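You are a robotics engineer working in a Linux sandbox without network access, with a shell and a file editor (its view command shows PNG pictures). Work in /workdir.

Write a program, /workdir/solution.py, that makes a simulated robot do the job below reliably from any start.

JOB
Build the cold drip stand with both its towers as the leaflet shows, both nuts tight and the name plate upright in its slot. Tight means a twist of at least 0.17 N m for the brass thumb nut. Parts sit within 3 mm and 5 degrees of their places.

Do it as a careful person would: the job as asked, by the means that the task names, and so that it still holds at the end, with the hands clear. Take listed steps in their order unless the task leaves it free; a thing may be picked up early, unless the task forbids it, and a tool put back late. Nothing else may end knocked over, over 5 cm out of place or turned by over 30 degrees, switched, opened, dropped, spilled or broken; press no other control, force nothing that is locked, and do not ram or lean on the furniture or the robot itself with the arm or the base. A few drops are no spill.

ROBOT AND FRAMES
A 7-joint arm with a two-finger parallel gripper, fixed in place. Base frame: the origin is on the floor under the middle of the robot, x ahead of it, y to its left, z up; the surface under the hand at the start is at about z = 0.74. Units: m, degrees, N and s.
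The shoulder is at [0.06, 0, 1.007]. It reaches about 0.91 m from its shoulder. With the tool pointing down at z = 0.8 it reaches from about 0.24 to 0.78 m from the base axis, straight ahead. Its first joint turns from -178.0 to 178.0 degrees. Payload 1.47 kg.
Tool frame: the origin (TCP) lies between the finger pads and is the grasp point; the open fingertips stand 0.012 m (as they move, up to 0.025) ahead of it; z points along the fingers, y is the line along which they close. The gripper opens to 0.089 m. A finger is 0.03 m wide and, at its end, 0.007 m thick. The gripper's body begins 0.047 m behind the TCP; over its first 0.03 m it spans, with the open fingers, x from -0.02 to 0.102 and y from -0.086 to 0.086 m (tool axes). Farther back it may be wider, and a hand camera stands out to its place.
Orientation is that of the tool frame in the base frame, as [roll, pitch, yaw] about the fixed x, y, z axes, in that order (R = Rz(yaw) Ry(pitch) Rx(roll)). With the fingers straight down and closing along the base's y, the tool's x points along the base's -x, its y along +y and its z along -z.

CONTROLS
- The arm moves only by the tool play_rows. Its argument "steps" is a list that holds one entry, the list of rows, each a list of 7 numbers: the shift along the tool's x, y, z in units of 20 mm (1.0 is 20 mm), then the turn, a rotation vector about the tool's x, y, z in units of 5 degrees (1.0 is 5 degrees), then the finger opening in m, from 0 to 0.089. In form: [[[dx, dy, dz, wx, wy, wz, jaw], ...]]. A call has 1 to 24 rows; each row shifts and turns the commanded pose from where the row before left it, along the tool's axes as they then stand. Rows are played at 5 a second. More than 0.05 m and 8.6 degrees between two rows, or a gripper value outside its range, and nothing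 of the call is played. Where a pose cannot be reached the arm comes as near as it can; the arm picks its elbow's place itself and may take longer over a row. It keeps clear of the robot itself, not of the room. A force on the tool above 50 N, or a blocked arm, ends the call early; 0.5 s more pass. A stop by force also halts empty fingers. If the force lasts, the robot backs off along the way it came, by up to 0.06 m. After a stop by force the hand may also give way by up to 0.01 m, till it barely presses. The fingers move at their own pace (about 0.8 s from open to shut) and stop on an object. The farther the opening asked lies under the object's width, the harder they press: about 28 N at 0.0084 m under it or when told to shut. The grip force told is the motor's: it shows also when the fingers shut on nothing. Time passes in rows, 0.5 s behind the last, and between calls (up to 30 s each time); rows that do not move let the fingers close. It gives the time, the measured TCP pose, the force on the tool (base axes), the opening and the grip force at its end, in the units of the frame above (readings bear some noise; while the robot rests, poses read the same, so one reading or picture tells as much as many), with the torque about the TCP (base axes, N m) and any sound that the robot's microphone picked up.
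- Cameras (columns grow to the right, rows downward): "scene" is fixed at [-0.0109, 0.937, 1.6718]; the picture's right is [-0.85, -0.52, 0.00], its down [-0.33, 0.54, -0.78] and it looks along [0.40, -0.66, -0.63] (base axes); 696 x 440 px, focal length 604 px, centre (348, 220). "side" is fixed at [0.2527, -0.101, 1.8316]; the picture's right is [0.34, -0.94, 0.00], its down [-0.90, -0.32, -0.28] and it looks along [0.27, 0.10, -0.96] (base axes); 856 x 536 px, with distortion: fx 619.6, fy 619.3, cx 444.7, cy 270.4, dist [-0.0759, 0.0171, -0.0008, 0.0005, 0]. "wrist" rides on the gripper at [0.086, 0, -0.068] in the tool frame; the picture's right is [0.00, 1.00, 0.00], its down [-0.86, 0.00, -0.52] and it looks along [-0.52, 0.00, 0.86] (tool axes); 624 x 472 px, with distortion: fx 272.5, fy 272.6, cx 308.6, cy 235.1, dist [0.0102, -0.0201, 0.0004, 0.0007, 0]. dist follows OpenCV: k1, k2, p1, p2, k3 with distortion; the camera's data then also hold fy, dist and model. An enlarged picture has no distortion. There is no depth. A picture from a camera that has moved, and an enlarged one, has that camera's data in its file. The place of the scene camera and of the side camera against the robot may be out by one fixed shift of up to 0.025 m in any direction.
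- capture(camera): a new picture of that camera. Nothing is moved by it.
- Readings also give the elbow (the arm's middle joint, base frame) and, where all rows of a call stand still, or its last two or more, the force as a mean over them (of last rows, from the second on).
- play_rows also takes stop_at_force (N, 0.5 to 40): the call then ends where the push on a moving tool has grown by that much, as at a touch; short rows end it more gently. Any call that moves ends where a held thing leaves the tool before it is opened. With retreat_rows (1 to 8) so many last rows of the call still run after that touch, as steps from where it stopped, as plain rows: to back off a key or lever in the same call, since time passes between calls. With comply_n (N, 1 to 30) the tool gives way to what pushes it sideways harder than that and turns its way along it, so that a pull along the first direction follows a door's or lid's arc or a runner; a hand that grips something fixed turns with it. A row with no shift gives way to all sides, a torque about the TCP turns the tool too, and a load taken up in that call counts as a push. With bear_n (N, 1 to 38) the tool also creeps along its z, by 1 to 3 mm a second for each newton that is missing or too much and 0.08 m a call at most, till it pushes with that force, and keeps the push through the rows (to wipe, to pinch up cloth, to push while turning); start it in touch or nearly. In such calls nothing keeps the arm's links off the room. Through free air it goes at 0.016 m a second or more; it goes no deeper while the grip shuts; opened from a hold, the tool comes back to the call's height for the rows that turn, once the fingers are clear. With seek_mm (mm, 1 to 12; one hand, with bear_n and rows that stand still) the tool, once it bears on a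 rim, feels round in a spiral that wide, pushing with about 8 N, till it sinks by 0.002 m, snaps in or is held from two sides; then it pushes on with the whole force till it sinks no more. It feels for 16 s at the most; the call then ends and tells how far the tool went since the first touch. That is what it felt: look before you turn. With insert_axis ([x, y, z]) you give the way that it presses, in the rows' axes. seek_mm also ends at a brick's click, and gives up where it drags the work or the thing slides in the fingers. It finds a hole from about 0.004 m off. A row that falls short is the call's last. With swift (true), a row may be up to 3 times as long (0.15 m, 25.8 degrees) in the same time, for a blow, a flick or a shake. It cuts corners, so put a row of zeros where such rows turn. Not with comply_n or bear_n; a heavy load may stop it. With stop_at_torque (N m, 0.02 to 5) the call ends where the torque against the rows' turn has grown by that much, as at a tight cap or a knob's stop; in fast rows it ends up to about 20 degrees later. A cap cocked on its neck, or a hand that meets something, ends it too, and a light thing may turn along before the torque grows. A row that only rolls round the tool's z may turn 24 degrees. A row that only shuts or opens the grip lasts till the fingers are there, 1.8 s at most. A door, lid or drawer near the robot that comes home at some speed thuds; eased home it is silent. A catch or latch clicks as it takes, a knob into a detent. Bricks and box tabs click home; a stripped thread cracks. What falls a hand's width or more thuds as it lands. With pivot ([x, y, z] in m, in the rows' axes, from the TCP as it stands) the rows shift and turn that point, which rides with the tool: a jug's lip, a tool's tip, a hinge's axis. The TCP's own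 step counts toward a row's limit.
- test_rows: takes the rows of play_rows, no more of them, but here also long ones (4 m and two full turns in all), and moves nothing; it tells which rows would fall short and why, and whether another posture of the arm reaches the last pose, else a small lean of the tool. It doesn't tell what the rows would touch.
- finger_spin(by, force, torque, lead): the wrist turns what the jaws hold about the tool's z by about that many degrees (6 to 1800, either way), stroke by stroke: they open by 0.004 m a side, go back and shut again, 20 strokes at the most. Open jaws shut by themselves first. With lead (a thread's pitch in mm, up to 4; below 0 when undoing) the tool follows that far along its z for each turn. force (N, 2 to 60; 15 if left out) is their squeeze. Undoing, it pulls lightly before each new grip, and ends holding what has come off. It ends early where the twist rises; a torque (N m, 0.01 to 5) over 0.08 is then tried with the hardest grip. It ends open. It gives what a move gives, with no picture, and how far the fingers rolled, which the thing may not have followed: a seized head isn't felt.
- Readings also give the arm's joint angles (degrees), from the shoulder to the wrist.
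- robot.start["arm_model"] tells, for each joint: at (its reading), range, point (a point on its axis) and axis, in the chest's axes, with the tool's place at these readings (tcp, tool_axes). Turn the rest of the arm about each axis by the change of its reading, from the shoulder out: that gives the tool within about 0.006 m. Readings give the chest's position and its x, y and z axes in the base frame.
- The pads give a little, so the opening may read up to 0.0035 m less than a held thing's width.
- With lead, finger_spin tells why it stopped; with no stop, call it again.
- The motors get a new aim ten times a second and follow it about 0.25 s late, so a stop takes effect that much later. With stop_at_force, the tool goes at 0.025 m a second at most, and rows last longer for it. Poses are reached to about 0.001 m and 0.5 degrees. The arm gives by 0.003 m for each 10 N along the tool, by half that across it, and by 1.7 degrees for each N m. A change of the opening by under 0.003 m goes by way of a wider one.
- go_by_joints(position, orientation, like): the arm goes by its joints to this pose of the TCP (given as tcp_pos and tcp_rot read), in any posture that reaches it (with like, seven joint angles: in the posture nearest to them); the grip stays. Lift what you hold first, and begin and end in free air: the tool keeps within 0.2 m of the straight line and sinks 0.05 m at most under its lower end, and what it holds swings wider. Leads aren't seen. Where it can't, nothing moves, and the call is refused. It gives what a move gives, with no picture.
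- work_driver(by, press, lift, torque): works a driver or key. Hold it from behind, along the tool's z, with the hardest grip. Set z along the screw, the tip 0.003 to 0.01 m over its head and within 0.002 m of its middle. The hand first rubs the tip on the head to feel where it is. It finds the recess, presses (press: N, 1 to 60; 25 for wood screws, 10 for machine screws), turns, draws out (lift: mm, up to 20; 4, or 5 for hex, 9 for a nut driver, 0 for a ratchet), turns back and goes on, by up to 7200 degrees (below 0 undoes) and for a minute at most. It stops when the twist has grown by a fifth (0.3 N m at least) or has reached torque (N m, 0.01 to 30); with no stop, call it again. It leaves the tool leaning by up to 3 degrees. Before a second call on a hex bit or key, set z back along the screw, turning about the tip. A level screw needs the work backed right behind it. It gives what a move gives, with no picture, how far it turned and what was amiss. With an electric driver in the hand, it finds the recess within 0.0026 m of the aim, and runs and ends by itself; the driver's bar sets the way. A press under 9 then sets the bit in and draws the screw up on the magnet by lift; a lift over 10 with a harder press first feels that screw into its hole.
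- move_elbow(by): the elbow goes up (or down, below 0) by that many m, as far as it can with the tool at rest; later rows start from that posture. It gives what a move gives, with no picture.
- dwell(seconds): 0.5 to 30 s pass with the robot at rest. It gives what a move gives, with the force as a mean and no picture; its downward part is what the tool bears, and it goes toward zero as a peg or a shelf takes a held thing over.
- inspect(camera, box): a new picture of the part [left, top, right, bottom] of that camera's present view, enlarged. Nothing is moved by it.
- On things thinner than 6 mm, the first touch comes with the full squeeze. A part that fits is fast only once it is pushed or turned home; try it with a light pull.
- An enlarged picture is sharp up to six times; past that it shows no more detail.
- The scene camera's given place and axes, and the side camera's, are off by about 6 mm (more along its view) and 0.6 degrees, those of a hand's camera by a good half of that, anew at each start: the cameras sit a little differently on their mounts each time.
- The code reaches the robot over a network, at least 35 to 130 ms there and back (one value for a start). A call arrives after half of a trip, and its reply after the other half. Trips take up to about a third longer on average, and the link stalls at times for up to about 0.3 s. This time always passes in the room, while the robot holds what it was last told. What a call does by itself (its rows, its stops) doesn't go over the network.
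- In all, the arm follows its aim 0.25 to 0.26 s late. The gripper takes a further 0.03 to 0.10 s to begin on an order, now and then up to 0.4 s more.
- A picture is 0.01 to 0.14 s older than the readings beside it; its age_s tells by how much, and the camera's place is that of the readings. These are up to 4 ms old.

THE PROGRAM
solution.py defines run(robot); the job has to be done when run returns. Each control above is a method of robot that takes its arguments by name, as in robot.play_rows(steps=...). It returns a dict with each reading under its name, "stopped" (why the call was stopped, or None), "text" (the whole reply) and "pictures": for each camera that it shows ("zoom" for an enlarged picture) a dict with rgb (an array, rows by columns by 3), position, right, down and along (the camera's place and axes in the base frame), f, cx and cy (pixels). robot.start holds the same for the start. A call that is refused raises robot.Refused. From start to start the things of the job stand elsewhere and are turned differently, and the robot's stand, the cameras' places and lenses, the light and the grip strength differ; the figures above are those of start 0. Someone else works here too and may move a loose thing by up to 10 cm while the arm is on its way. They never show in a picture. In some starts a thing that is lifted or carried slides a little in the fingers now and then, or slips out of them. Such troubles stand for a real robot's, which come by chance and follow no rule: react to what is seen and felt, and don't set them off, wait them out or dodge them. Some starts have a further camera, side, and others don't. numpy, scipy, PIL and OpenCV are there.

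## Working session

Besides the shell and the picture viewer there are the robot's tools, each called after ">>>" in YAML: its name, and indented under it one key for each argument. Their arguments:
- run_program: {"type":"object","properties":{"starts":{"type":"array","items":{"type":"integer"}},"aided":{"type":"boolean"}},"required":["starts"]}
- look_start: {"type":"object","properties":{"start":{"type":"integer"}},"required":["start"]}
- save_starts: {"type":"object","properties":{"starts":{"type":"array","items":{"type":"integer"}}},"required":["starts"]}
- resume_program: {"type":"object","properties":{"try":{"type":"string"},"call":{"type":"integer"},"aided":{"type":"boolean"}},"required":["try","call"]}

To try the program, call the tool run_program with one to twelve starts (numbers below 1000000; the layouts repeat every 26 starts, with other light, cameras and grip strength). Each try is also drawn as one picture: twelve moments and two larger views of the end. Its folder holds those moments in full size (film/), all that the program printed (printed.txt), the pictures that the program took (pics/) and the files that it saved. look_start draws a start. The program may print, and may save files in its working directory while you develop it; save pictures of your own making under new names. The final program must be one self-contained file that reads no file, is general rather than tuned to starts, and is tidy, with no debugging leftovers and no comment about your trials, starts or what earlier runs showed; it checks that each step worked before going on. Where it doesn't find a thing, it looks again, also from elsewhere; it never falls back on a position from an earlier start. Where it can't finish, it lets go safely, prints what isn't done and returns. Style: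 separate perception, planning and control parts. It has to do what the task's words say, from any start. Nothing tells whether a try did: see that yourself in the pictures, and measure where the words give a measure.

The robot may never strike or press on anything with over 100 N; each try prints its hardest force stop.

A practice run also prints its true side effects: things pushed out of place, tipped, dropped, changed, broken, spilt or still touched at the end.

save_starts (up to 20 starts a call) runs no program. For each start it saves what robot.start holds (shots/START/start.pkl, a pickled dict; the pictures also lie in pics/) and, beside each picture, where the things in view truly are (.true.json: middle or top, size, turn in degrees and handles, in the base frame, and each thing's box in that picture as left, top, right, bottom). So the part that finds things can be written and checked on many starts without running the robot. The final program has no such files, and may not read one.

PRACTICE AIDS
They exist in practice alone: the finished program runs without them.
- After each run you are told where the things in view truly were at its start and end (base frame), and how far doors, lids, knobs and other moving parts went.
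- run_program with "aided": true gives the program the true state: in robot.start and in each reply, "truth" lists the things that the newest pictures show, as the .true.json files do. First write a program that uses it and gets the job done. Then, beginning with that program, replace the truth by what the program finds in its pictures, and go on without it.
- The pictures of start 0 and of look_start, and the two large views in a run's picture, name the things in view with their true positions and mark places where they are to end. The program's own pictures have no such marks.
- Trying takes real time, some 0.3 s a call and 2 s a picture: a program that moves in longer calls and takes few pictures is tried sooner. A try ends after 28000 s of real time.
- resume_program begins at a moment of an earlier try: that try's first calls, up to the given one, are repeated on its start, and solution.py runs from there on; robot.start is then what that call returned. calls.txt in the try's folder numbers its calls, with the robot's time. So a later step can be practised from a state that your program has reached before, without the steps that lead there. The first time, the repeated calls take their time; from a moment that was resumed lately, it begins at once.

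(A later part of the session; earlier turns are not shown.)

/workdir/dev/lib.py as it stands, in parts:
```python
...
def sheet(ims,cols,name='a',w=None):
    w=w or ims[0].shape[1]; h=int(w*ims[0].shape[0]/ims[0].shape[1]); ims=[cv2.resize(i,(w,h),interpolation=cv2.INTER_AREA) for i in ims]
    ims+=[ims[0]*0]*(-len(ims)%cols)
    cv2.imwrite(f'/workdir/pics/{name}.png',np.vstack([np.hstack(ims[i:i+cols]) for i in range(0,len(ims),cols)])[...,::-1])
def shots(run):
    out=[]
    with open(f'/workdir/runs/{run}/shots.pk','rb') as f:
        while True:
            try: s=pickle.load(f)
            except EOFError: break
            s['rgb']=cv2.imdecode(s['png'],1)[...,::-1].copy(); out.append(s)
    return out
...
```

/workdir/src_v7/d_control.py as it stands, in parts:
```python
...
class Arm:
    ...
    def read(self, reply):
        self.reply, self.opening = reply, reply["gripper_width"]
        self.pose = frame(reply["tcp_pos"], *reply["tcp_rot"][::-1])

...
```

```bash
cd /workdir; f=runs/040_start23/printed.txt; n=$(grep -n "doesn't sit" $f | cut -d: -f1); sed -n "$((n-62)),$((n+3))p" $f | cut -c1-165 | sed 's/  */ /g'; echo; f=runs/040_start14/printed.txt; n=$(grep -n "TIP OUT" $f | cut -d: -f1); sed -n "$((n+1)),$((n+16))p" $f | cut -c1-165| sed 's/  */ /g'
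```

```text
 shot 112
 locate water tank [100.3 610.2] shift 0.5 score 0.80 colour 0.7
 take t887 n2 [101.3 610.2 821.7] err [ 1. 0. -0.2] F [-0.1, -0.2, -0.5] w 71.9/0 J3 17 J5 -13 J6 54 J7 -81 
 feel_toward t889 n6 [ 99.7 610.7 787.5] err [-0.6 0.5 -0.1] F [0.4, -0.4, -0.3] w 71.9/0 J3 17 J5 -14 J6 50 J7 -80 
 set_jaw t890 n1 [ 99.8 610.9 787.9] err [-0.1 0.3 0.4] F [0.0, -0.5, 0.8] w 55.5/22 J3 17 J5 -14 J6 50 J7 -80 
 rise t892 n5 [100.3 609.5 837.5] err [ 0.4 -1.2 1.5] F [-0.1, 0.0, -0.5] w 55.5/22 J3 18 J5 -13 J6 55 J7 -81 
 travel t896 n19 [ 393. 410.6 1019.2] err [ 1.4 0.1 -0.2] F [-0.3, 1.6, -1.5] w 55.5/22 J3 8 J5 -1 J6 74 J7 -83 
 shot 113
 hold 0.69 [0. 0. 0.] pitch 0.0
 line_up t897 n2 [ 391.7 411.7 1009.7] err [0.1 1.2 0.3] F [-0.1, 0.8, -0.9] w 55.5/22 J3 9 J5 -1 J6 72 J7 -83 
 feel_toward t898 n1 [ 391.8 410.4 1008.1] err [ 0.2 -0.1 0.2] F [0.5, -0.2, -1.5] w 55.5/22 J3 8 J5 -1 J6 72 J7 -83 
 feel_toward t900 n4 [392.2 410.6 990.1] err [0.4 0.2 5.2] F [0.6, 0.3, -0.8] w 55.5/22 J3 9 J5 -2 J6 69 J7 -83 stopped in row 4: the force on the tool changed by 
 short 0.2 [0.6 0.3]
 centred [0.6 0.3 0.2]
 set_jaw t900 n1 [392.2 410.6 990.1] err [0. 0. 0.] F [0.1, 0.5, 0.6] w 68.2/0 J3 9 J5 -2 J6 69 J7 -83 
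 rise t902 n5 [ 392.7 410.7 1038.8] err [ 0.5 0.1 -0.4] F [0.1, 0.2, -0.3] w 68.2/0 J3 9 J5 -2 J6 77 J7 -83 
 shot 114
 seat water tank [0.3 0.7] free [-0. 0.6 0.4] tilt 0.1 scores 0.80 0.80
== step 17 water tank t 902.0 cpu 55
 move water tank [472. 7. 768.] tilt 90 [ 0.43 -3.32 -58.43 -28. -0. ] -> [ 0.53 7.44 91.73 62. -0. ]
 travel t908 n24 [494.4 -8.8 858.6] err [ 0.5 -0.1 0.7] F [0.4, 0.3, 0.5] w 72.0/0 J3 -26 J5 26 J6 73 J7 28 
 travel t909 n4 [490.1 -24.6 839.8] err [0.7 0.3 1.2] F [0.1, -0.1, 0.0] w 72.0/0 J3 -27 J5 30 J6 70 J7 30 
 shot 115
 locate water tank [471.8 7.6] shift 0.4 score 0.67 colour 0.0
 take t910 n2 [489.4 -24.2 824.2] err [ 0.4 0.5 -0.4] F [0.9, -0.6, 0.5] w 72.0/0 J3 -27 J5 32 J6 68 J7 29 
 feel_toward t912 n7 [489.5 -24.7 784.4] err [ 0.5 -0. 0.3] F [0.5, 0.1, -0.4] w 72.0/0 J3 -25 J5 35 J6 64 J7 25 
 set_jaw t914 n1 [489.2 -24.8 784.5] err [-0.1 -0.1 0.2] F [0.2, 0.1, -0.3] w 55.2/22 J3 -25 J5 35 J6 64 J7 25 
 rise t915 n5 [489.4 -25.7 839.2] err [ 0.1 -1. 0.3] F [0.1, 0.0, -0.4] w 55.2/22 J3 -27 J5 30 J6 69 J7 30 
 travel t920 n24 [542.2 19.8 834.6] err [-1.3 0.5 -0.4] F [-1.0, 0.5, -1.2] w 55.2/22 J3 -12 J5 26 J6 17 J7 -42 
 travel t926 n24 [587.7 69.8 801.8] err [-1. 0.7 0.2] F [-0.1, 0.4, -1.6] w 55.2/22 J3 0 J5 55 J6 82 J7 -142 
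 travel t927 n1 [587.6 69.8 801.8] err [-1.1 0.7 0.2] F [0.1, -0.1, -1.6] w 55.2/22 J3 0 J5 55 J6 82 J7 -142 
 feel_toward t928 n5 [589. 69.2 776.3] err [0.3 0.1 3.7] F [-1.0, -0.1, -0.2] w 55.2/22 J3 1 J5 55 J6 81 J7 -144 stopped in row 5: the force on the tool changed 
 set_jaw t930 n1 [589. 69.2 776.3] err [0. 0. 0.] F [0.8, -0.3, -0.3] w 71.6/0 J3 1 J5 55 J6 81 J7 -144 
 rise t931 n6 [588.7 68. 840.3] err [-0.3 -1.2 0.5] F [0.3, 0.2, -0.5] w 71.6/0 J3 1 J5 54 J6 85 J7 -139 
 travel t936 n21 [585.1 85.5 836.9] err [-1.3 0. 1. ] F [-0.8, -0.5, 0.0] w 71.6/0 J3 -10 J5 5 J6 47 J7 -93 
 shot 116
 locate water tank [586.3 85.6] shift 0.2 score 0.80 colour 0.4
 take t937 n2 [585.9 86.3 822.7] err [-0.4 0.7 0.8] F [-0.8, 1.0, -0.1] w 71.6/0 J3 -11 J5 6 J6 45 J7 -94 
 feel_toward t939 n6 [586.4 85.6 787.9] err [ 0.1 -0. 0.3] F [-0.1, 0.3, 1.0] w 71.6/0 J3 -10 J5 7 J6 41 J7 -95 
 set_jaw t940 n1 [586.4 85.6 788. ] err [0. 0. 0.2] F [0.0, -0.2, -0.6] w 55.1/22 J3 -10 J5 7 J6 41 J7 -95 
 rise t942 n5 [586.5 85.5 836.4] err [ 0.1 -0.1 0.2] F [0.2, -0.2, -0.8] w 54.7/22 J3 -11 J5 5 J6 47 J7 -94 
 travel t945 n14 [ 453.4 348.9 1021.9] err [ 0.4 -0.4 2.4] F [1.4, -0.4, 2.6] w 54.7/21 J3 6 J5 -2 J6 74 J7 -92 
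 shot 117
 hold 0.25 [-0.3 0. 26.8] pitch 0.0
 line_up t947 n3 [ 452.3 348.6 1036. ] err [-0.5 -0.9 -0.3] F [-0.8, -0.6, -1.9] w 54.7/22 J3 6 J5 -1 J6 76 J7 -93 
 feel_toward t947 n1 [ 453.4 349.9 1034.5] err [ 0.6 0.4 -0.3] F [0.3, 0.0, -0.6] w 54.7/22 J3 6 J5 -1 J6 76 J7 -93 
 feel_toward t948 n1 [ 452.4 349.9 1034. ] err [-0.4 0.4 0.7] F [-0.2, 0.2, -0.3] w 54.7/22 J3 6 J5 -1 J6 76 J7 -93 
 feel_toward t949 n1 [ 453.2 348.7 1031.9] err [ 0.4 -0.8 0.1] F [-0.5, 0.6, -2.2] w 54.7/22 J3 6 J5 -1 J6 75 J7 -92 
 feel_toward t950 n1 [ 452.8 350. 1029.9] err [ 0. 0.5 -0.4] F [0.1, -0.3, -1.1] w 54.7/22 J3 6 J5 -2 J6 76 J7 -92 
 feel_toward t950 n1 [ 452.7 349.8 1028.9] err [-0.1 0.3 0.1] F [1.3, -0.3, -1.3] w 54.7/22 J3 6 J5 -1 J6 75 J7 -93 
 feel_toward t951 n3 [ 452.5 349.1 1023.2] err [-0.2 -0.7 11.4] F [0.2, 0.7, -0.7] w 54.7/22 J3 6 J5 -1 J6 74 J7 -93 stopped in row 3: the force on the tool chang
 short 6.4 [-0.4 -0.3]
 seek t969 n3 [ 448.9 346.2 1017.1] err [-3.6 -2.9 -6.1] F [0.6, 2.2, 5.3] w 54.7/22 J3 7 J5 -2 J6 72 J7 -92 
 feel_toward t969 n1 [ 448.5 347.5 1014.1] err [-0.4 1.3 2.3] F [-1.9, 1.0, 9.1] w 54.7/23 J3 7 J5 -2 J6 72 J7 -92 
 short -2.7 [-3.5 -2.1]
 feel_toward t970 n1 [ 450.8 349.3 1013.4] err [-1. -0.4 -0.7] F [-2.6, 1.3, 8.8] w 54.7/22 J3 7 J5 -2 J6 73 J7 -92 
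 feel_toward t971 n1 [ 452.3 349.6 1013. ] err [ 0. -0.3 -0.4] F [-2.7, 1.4, 9.0] w 54.7/22 J3 7 J5 -2 J6 73 J7 -92 
 centred [ 0.1 -0.2 -3.8]
 set_jaw t973 n1 [ 452.2 349.7 1013.3] err [-0.1 -0. 0.2] F [-0.2, 0.1, 0.8] w 67.6/0 J3 7 J5 -2 J6 73 J7 -92 
 rise t974 n3 [ 453.1 346.9 1032. ] err [ 0.8 -2.8 -7.1] F [0.2, 0.7, 0.8] w 67.6/0 J3 7 J5 -2 J6 76 J7 -92 
 shot 118
 seat water tank [-2.5 1.2] free [-2.3 0.8 -0.3] tilt 0.3 scores 0.05 0.06
Looking again: the water tank doesn't sit in its place.
!! mishap m2 t 973.8
 set_jaw t975 n1 [ 453.2 346.9 1032. ] err [ 0.7 -2. -5. ] F [-0.2, -0.4, 0.8] w 79.5/0 J3 7 J5 -1 J6 76 J7 -93 
 rise t978 n12 [ 451.7 347.5 1081.6] err [-1. -0.9 -4.2] F [-0.6, -0.2, -0.6] w 79.5/0 J3 8 J5 -2 J6 84 J7 -92 

 travel t406 n4 [467.4 164.3 965.2] err [ 0.1 0.7 -0.7] F [0.7, 0.9, -0.2] w 71.8/0 J3 6 J5 1 J6 62 J7 -69 
 take t407 n2 [467. 162.7 951.5] err [-0.3 -0.9 -0.4] F [0.2, -0.4, 1.1] w 71.8/0 J3 6 J5 1 J6 60 J7 -69 
 feel_toward t408 n2 [467. 163.1 944.4] err [-0.3 -0.5 0.8] F [-0.5, 1.4, 0.0] w 71.8/0 J3 6 J5 0 J6 59 J7 -68 
 set_jaw t409 n1 [467. 163.2 944.5] err [-0.1 -0.1 0.4] F [-0.3, -0.3, 0.5] w 55.7/28 J3 6 J5 0 J6 59 J7 -68 
 rise t413 n15 [467. 163.4 985. ] err [-0.1 0.2 -0.3] F [0.5, 0.4, -2.3] w 55.7/28 J3 6 J5 0 J6 65 J7 -68 
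 travel t419 n24 [532.2 148.5 964.7] err [ 0.9 1.5 -0.5] F [0.0, -0.2, -1.2] w 55.7/28 J3 26 J5 -10 J6 15 J7 24 
 travel t425 n24 [594.9 121.8 902.6] err [-0.3 0.3 -1.1] F [0.6, -0.5, -1.2] w 55.7/28 J3 123 J5 -19 J6 76 J7 114 
 travel t426 n4 [592.4 122. 806. ] err [-2.8 0.5 -2.1] F [-0.1, 0.3, -2.7] w 55.7/28 J3 128 J5 -15 J6 71 J7 120 
 feel_toward t428 n5 [595.1 122.2 780.4] err [-0.1 0.7 1.3] F [-0.3, 0.8, 2.7] w 55.7/28 J3 129 J5 -14 J6 70 J7 121 
 set_jaw t429 n1 [595.7 121.3 779.5] err [ 0.6 -0.7 -0.5] F [0.7, 0.0, -0.1] w 71.9/0 J3 129 J5 -14 J6 70 J7 121 
 rise t430 n5 [596.8 122.1 837. ] err [ 1.4 0.4 -0.4] F [-0.7, 0.6, 0.2] w 71.9/0 J3 126 J5 -16 J6 72 J7 117 
 set_jaw t432 n1 [596.9 122. 837. ] err [ 1.1 0.2 -0.3] F [-0.2, -0.3, -0.4] w 88.8/0 J3 126 J5 -16 J6 72 J7 117 
 travel t437 n23 [ 547.4 111.4 1139.3] err [-0.2 0.6 -0.7] F [0.9, -0.1, -0.2] w 88.8/0 J3 118 J5 11 J6 94 J7 87 
 straighten [-114.1, -12.4, 118.1, 80.3, 10.6, 93.7, 86.7] [11.0, 6.5, 2.3, 80.7, -0.6, 92.7, 94.8] 440.1
 travel t442 n9 [598.4 92.4 940.9] err [-1.2 -1.4 0.9] F [-0.2, 0.6, 0.1] w 88.8/0 J3 1 J5 -0 J6 63 J7 90 
 shot 53
```

```bash
cd /workdir; python3 - <<'EOF'
exec(open('/workdir/dev/lib.py').read())
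S=shots('040_start23')
for i in (116,117,118):
    print(i,[(t['name'],t['centre'],t.get('tilt')) for t in S[i]['truth'] if 'tank' in t['name'] and 'lid' not in t['name']], S[i]['tool'][:3,3]*1000)
sheet([S[i]['rgb'] for i in (113,116,117,118)],2,w=560)
EOF
grep -h "    hold" runs/0[234]*/printed.txt | awk '{print $2}' | sort -n | awk '{a[int($1*10)]++} END{for(k in a) print k/10,a[k]}' | sort -n | tr '\n' ';'
```

```text
116 [('blue water tank', [0.392, 0.411, 0.971], 0), ('blue water tank', [0.586, 0.086, 0.769], 0)] [585.1  85.5 836.9]
117 [('blue water tank', [0.391, 0.412, 0.971], 0), ('blue water tank', [0.468, 0.335, 0.982], 41)] [ 453.4  348.9 1021.9]
118 [('blue water tank', [0.391, 0.411, 0.971], 0), ('blue water tank', [0.66, 0.359, 0.768], 90)] [ 453.1  346.9 1032. ]
0.2 3;0.3 2;0.4 6;0.5 69;0.6 151;0.7 155;0.8 331;0.9 102;
```

View /workdir/pics/a.png

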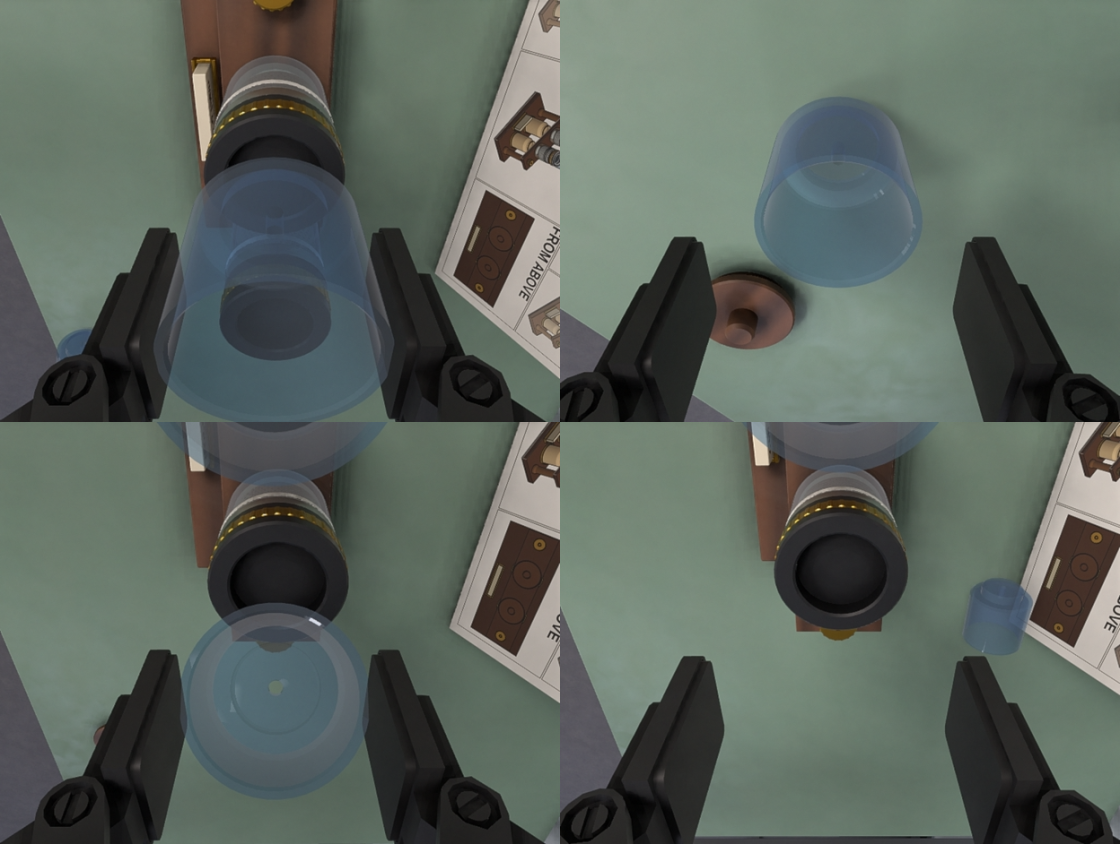

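```bash
cd /workdir; python3 - <<'EOF'
import glob,re
n=0
for f in sorted(glob.glob('runs/0[1234]*/printed.txt')):
    kind='';L=open(f).read().split('\n');w=[]
    for i,l in enumerate(L):
        if l.startswith('== step'): kind=l.split(' t ')[0].split(' ',3)[3]; first=True
        g=re.match(r'    hold ([\d.]+) \[(.*?)\] pitch (\S+)',l)
        if g:
            n+=1; d=[float(x) for x in g[2].split()]
            if abs(d[2])>3 or float(g[1])<.45 or float(g[3]):
                ws=[(x.split()[0][:4],re.search(r' w ([\d.]+)',x)[1]) for x in L[max(0,i-6):i] if ' w ' in x]
                print(f.split('/')[1],kind,g[1],d[0],d[2],'p',g[3],'1st' if first else '',' '.join(a+b for a,b in ws[-4:]),'F',re.search(r'F (\[.*?\])',[x for x in L[i-4:i] if ' F ' in x][-1])[1])
            first=False
print(n)
EOF
```

```text
017_start5 carafe 0.59 0.3 3.2 p 0.0 1st feel71.6 set_55.1 rise55.1 trav54.7 F [0.2, 0.1, -2.3]
017_start5 shelf 0.81 -0.3 4.2 p 0.0 1st feel73.6 set_57.7 rise57.7 trav57.7 F [-0.3, 0.0, -1.0]
017_start8 filter basket 0.80 0.0 3.1 p 0.0 1st feel72.3 set_54.9 rise54.9 trav54.8 F [0.0, -0.3, -1.7]
021_start5 name plate 0.91 -0.3 4.0 p 0.0 1st feel26.5 set_10.1 rise10.1 trav10.1 F [0.0, 0.0, 0.2]
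021_start5 column 0.84 0.0 -3.6 p 0.0 1st set_25.8 rise25.8 trav25.6 trav25.6 F [-0.1, 0.4, 0.5]
021_start5 thumb nut 0.33 0.0 -2.4 p 0.0 1st feel40.3 set_26.1 rise26.1 trav26.1 F [-0.8, 0.5, -1.1]
021_start5 thumb nut 0.26 0.3 12.0 p 0.0  seek23.2 feel23.2 rise23.2 trav23.2 F [1.3, -0.1, -0.7]
021_start5 thumb nut 0.32 0.0 0.0 p 0.0  feel23.2 feel23.2 rise23.2 trav23.2 F [-1.0, 0.3, -0.2]
021_start5 thumb nut 0.28 -0.3 0.0 p 0.0  feel23.2 feel23.2 rise23.2 trav23.2 F [0.5, 0.9, -0.8]
021_start8 carafe 0.62 -0.3 3.2 p 0.0 1st set_54.9 rise54.5 trav54.5 trav54.5 F [-0.5, 0.4, -2.8]
022_start18 name plate 0.88 0.0 3.2 p 0.0 1st feel25.8 set_9.9 rise9.9 trav9.9 F [-0.1, 0.3, 0.0]
022_start21 tank lid 0.76 0.0 5.2 p 0.0 1st feel31.5 set_15.5 rise15.5 trav15.5 F [-0.4, -0.3, -0.4]
022_start23 name plate 0.87 0.3 3.2 p 0.0 1st feel25.6 set_9.9 rise9.9 trav9.9 F [-0.5, 0.3, -0.1]
022_start23 brew glass 0.69 -0.3 4.8 p 0.0 1st feel71.6 set_55.3 rise55.3 trav54.8 F [0.4, -0.3, -0.9]
022_start23 filter basket 0.81 0.0 3.1 p 0.0 1st set_55.2 rise55.2 trav55.0 trav55.0 F [-0.1, 0.1, -2.2]
025_start18 brew glass 0.72 -0.6 4.8 p 0.0 1st _pla71.5 _pla55.6 _pla54.9 _pla55.0 F [0.3, -0.9, -0.3]
025_start18 spreader disc 0.59 0.0 4.0 p 0.0 1st _pla29.6 _pla12.9 _pla12.9 _pla12.9 F [0.9, -0.6, 1.3]
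025_start21 carafe 0.62 -0.3 4.8 p 0.0 1st _pla54.7 _pla54.7 _pla54.7 _pla54.7 F [-0.8, 0.0, -2.9]
031_start56 brew glass 0.76 0.6 4.0 p 0.0 1st _pla71.6 _pla54.7 _pla54.7 _pla54.7 F [0.6, -0.3, -0.6]
031_start60 spreader disc 0.56 0.0 4.8 p 0.0 1st _pla29.1 _pla12.9 _pla12.9 _pla12.9 F [-0.3, -0.7, -0.9]
040_start11 name plate 0.87 0.3 4.0 p 0.0 1st feel25.8 set_10.1 rise10.1 trav10.1 F [0.2, 0.2, -0.3]
040_start11 column 0.66 0.0 -3.6 p 0.0 1st feel42.9 set_25.6 rise25.2 trav25.2 F [0.4, 0.8, -0.2]
040_start11 water tank 0.62 0.3 4.4 p 0.0 1st feel72.0 set_55.6 rise55.6 trav54.5 F [-0.9, 1.0, -1.2]
040_start142 carafe 0.46 -7.3 4.3 p 5.7  seek54.7 feel54.7 rise54.7 trav54.7 F [0.9, -0.6, -1.6]
040_start142 column 0.82 0.0 7.2 p 0.0 1st feel42.7 set_25.1 rise25.4 trav25.4 F [0.5, -0.4, 0.1]
040_start150 spreader disc 0.58 0.0 5.2 p 0.0 1st feel28.9 set_12.8 rise12.8 trav12.8 F [-0.3, -0.2, -0.2]
040_start23 water tank 0.25 -0.3 26.8 p 0.0 1st feel71.6 set_55.1 rise54.7 trav54.7 F [1.4, -0.4, 2.6]
040_start9 carafe 0.41 0.3 0.0 p 0.0 1st feel72.4 set_55.1 rise55.1 trav55.1 F [0.4, 1.3, -2.2]
955
```

```bash
cd /workdir; f=runs/040_start142/printed.txt; n=$(grep -n "hold 0.46" $f | cut -d: -f1); sed -n "$((n-22)),$((n+14))p" $f | cut -c1-150 | sed 's/  */ /g; s/J3.*J7 [-0-9]*//'
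```

```text
 shot 19
 locate carafe [541.6 225.5] shift 0.4 score 0.70 colour 0.9
 take t156 n2 [540.8 225.7 839. ] err [-0.8 0.2 0.1] F [-0.2, -0.9, 0.3] w 72.3/0  
 feel_toward t158 n7 [542.3 225.9 803.1] err [0.7 0.4 0.5] F [-0.1, 0.8, -0.5] w 72.3/0  
 set_jaw t159 n1 [542.3 226. 803.2] err [0.2 0.2 0.3] F [-0.1, 0.4, 0.4] w 55.0/28  
 rise t160 n5 [542.5 226.2 853.7] err [0.3 0.3 0.4] F [0.0, -0.4, -3.0] w 55.0/27  
 travel t166 n24 [430.2 379.4 978.8] err [-0.2 0.3 -0.4] F [0.0, 0.2, -2.5] w 55.0/28  
 travel t169 n11 [382.9 417.7 858.8] err [ 0.9 -2.3 1.6] F [0.2, 0.1, -2.4] w 55.0/28  
 shot 20
 hold 0.63 [ 0. 0. -0.4] pitch 0.0
 line_up t170 n2 [382.4 418.8 847.1] err [ 0.4 -1.2 0.3] F [-0.4, -0.1, -2.7] w 55.0/28  
 feel_toward t171 n1 [381.8 420. 845.5] err [-0.2 0. 0.2] F [-0.1, 0.4, -2.6] w 55.0/28  
 feel_toward t172 n4 [381.7 419.3 832.3] err [-0.1 -0.7 10.5] F [0.3, -0.1, -1.7] w 54.7/28  stopped in row 4: the force on t
 short 5.5 [-0.3 -0.7]
 feel_toward t173 n2 [381.8 419.5 832.3] err [ 0.1 0.2 10.5] F [-0.2, 0.3, -1.8] w 54.7/28  stopped in row 2: the force on t
 short 5.5 [-0.1 -0.4]
 seek t190 n3 [376.1 424.6 834.8] err [-5.7 5.1 2.5] F [4.3, -7.5, 8.6] w 54.7/28  
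 feel_toward t191 n3 [376.2 424.1 834.7] err [ 0.1 -0.5 12.9] F [0.8, -0.8, -2.0] w 54.7/28  stopped in row 2: the force on 
 short 7.9 [-5.3 4.1]
 rise t194 n9 [377.2 425. 856.1] err [ 1. 0.9 -0.7] F [0.1, -0.3, -2.9] w 54.7/28  
 travel t196 n8 [380.7 420.3 857. ] err [-1.3 0.3 0.2] F [0.9, -0.6, -1.6] w 54.7/28  
 shot 21
 hold 0.46 [-7.3 0. 4.3] pitch 5.7
 line_up t197 n1 [382.7 418.9 852.4] err [-0.4 0. 0.9] F [0.3, -0.2, -2.3] w 54.7/28  
 feel_toward t198 n1 [382.1 418.7 849.7] err [-1. -0.2 -0.3] F [-0.6, 0.1, -2.8] w 54.7/28  
 feel_toward t198 n1 [383.1 419.3 848.8] err [0. 0.4 0.3] F [-0.1, -0.4, -1.5] w 54.7/28  
 feel_toward t199 n1 [383. 418.6 846.8] err [-0.1 -0.3 -0.2] F [-0.5, 0.3, -2.7] w 54.7/28  
 feel_toward t201 n4 [383.7 419.2 831.6] err [0.7 0.6 5.1] F [0.4, -0.5, -2.5] w 54.7/28  stopped in row 4: the force on the 
 short 0.1 [0.5 0.2]
 set_jaw t202 n1 [383.8 419.4 831.8] err [0.1 0.2 0.2] F [-0.1, -0.3, -0.1] w 67.4/0  
 rise t203 n5 [384.2 419.6 879.5] err [ 0.4 0.2 -0.3] F [-0.1, -0.3, 0.3] w 67.4/0  
 shot 22
 seat carafe [0. 0.2] free [0.2 0.1 0.2] tilt 0.2 scores 0.71 0.71
== step 3 column t 203.3 cpu 16
 travel t209 n23 [-62.4 530.7 880.1] err [-0.6 0.3 0.4] F [1.1, 0.1, -0.4] w 42.6/0  
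 shot 23
 locate column [-61.5 530. ] shift 0.5 score 0.97 colour 1.0
```

```bash
cd /workdir; ls; wc -l src/*.py solution.py
```

```text
build.py
dev
mont.py
pics
runs
shots
solution.py
solution_v4.py
solution_v7.py
src
src_v1
src_v3
src_v4
src_v5
src_v6
src_v7
start0
   484 src/a_data.py
   553 src/b_perception.py
   491 src/c_planning.py
   189 src/d_control.py
   440 src/e_job.py
  2048 solution.py
  4205 total
```

```bash
cd /workdir; grep -n "^def \|^class \|    def " src/e_job.py src/b_perception.py
```

```text
src/e_job.py:15:class Job:
src/e_job.py:16:    def __init__(self, robot):
src/e_job.py:24:    def go_to(self, goal, floor=None):
src/e_job.py:35:    def follow_route(self, goal, floor):
src/e_job.py:47:    def views_from(self, poses, box):
src/e_job.py:55:    def close_views(self, site):
src/e_job.py:58:    def place_stand(self, survey):
src/e_job.py:74:    def examine(self, site):
src/e_job.py:87:    def examine_seat(self):
src/e_job.py:95:    def find_missing(self, survey, earlier):
src/e_job.py:117:    def take_stock(self):
src/e_job.py:136:    def approach(self, part, grasp):
src/e_job.py:140:    def take(self, part, grasp):
src/e_job.py:151:    def pick(self, part, grasp):
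src/e_job.py:164:    def set_down(self, release):
src/e_job.py:175:    def drag(self, drag):
src/e_job.py:187:    def make(self, move):
src/e_job.py:194:    def clear_the_way(self):
src/e_job.py:201:    def fetch(self, kind, seat):
src/e_job.py:218:    def empty_hand(self, away_from=None):
src/e_job.py:232:    def tipping_poses(self):
src/e_job.py:238:    def lay_down(self, basket, seat):
src/e_job.py:251:    def pour_out(self):
src/e_job.py:264:    def free_disc(self, seat):
src/e_job.py:277:    def rest_pose(self, kind, seat):
src/e_job.py:283:    def insert(self, seat):
src/e_job.py:298:    def sink(self, seat):
src/e_job.py:311:    def lower(self, rest):
src/e_job.py:324:    def centre(self, seat):
src/e_job.py:333:    def tighten(self, seat):
src/e_job.py:350:    def press_disc(self, seat):
src/e_job.py:363:    def check_seat(self, kind, seat):
src/e_job.py:374:    def reseat(self, part, seat):
src/e_job.py:385:    def install(self, kind, seat):
src/e_job.py:403:    def build(self):
src/e_job.py:425:    def withdraw(self):
src/e_job.py:430:def run(robot):
src/b_perception.py:11:def log_colours(rgb):
src/b_perception.py:15:def greenness(colours):
src/b_perception.py:19:def sample(image, pixels):
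src/b_perception.py:26:def edge_field(colours):
src/b_perception.py:34:class Mount:
src/b_perception.py:39:class View:
src/b_perception.py:42:    def __init__(self, picture, tool, opening, mount):
src/b_perception.py:56:    def camera(self):
src/b_perception.py:61:    def project(self, points):
src/b_perception.py:66:    def trace(self, outline, pose, shifts=0.0):
src/b_perception.py:75:    def hide(self, points):
src/b_perception.py:80:    def without(self, parts, leaflet=None):
src/b_perception.py:90:    def blurred(self):
src/b_perception.py:95:    def hide_leaflet(self, leaflet):
src/b_perception.py:110:def table_round(points, green):
src/b_perception.py:119:def find_table(picture):
src/b_perception.py:128:def facing_robot(pose):
src/b_perception.py:133:class TableMap:
src/b_perception.py:136:    def __init__(self, views, origin, size):
src/b_perception.py:140:    def points(self, height):
src/b_perception.py:143:    def layers(self, height):
src/b_perception.py:150:    def edges(self, height):
src/b_perception.py:156:    def matches(self, image, points, weights_at, yaws, count):
src/b_perception.py:173:    def candidates(self, kind, count):
src/b_perception.py:181:    def ground(self):
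src/b_perception.py:189:    def table(self):
src/b_perception.py:192:    def leaflet(self):
src/b_perception.py:200:    def patches(self, scene, kind, count):
src/b_perception.py:215:def map_of(views, scene):
src/b_perception.py:221:def agreement(views, outline, pose, shifts=np.zeros((1, 3)), least_shown=0.3):
src/b_perception.py:236:def best_of(found):
src/b_perception.py:241:def best_shift(views, outline, pose, search, step):
src/b_perception.py:249:def colours_at(views, points, pose):
src/b_perception.py:261:def colour_misfit(views, kind, pose):
src/b_perception.py:274:def refine(views, outline, arrange, spread, reaches):
src/b_perception.py:279:    def nearest_edges(view, pose, reach):
src/b_perception.py:297:        def misfit(trial):
src/b_perception.py:307:def settle(views, outline, kind, pose, search):
src/b_perception.py:316:def fit_stand(views, scene, mount):
src/b_perception.py:322:    def arrange(values):
src/b_perception.py:330:def shows_base(view, scene):
src/b_perception.py:335:def rated(views, kind, pose):
src/b_perception.py:341:def find_stand(table_map, scene):
src/b_perception.py:354:def find_parts(table_map, scene):
src/b_perception.py:371:def resting_attitudes(kind):
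src/b_perception.py:381:def propped_attitudes(kind):
src/b_perception.py:393:def hue_misfit(views, part):
src/b_perception.py:399:def fit_freely(views, kind, pose):
src/b_perception.py:403:    def arrange(values):
src/b_perception.py:414:def text_up(views, part):
src/b_perception.py:427:def fits_near(views, kind, site, attitudes, count):
src/b_perception.py:440:def find_resting(views, scene, kind, site):
src/b_perception.py:455:def find_propped(views, scene, kind, site):
src/b_perception.py:464:def identify(views, scene, kind, site):
src/b_perception.py:480:def site_on_boards(views, scene, kind):
src/b_perception.py:495:def find_landed(views, kind, seat):
src/b_perception.py:512:def locate(view, part, leeway=1):
src/b_perception.py:527:def hold_in(view, kind, hold):
src/b_perception.py:543:def pose_near(view, kind, seat):
```

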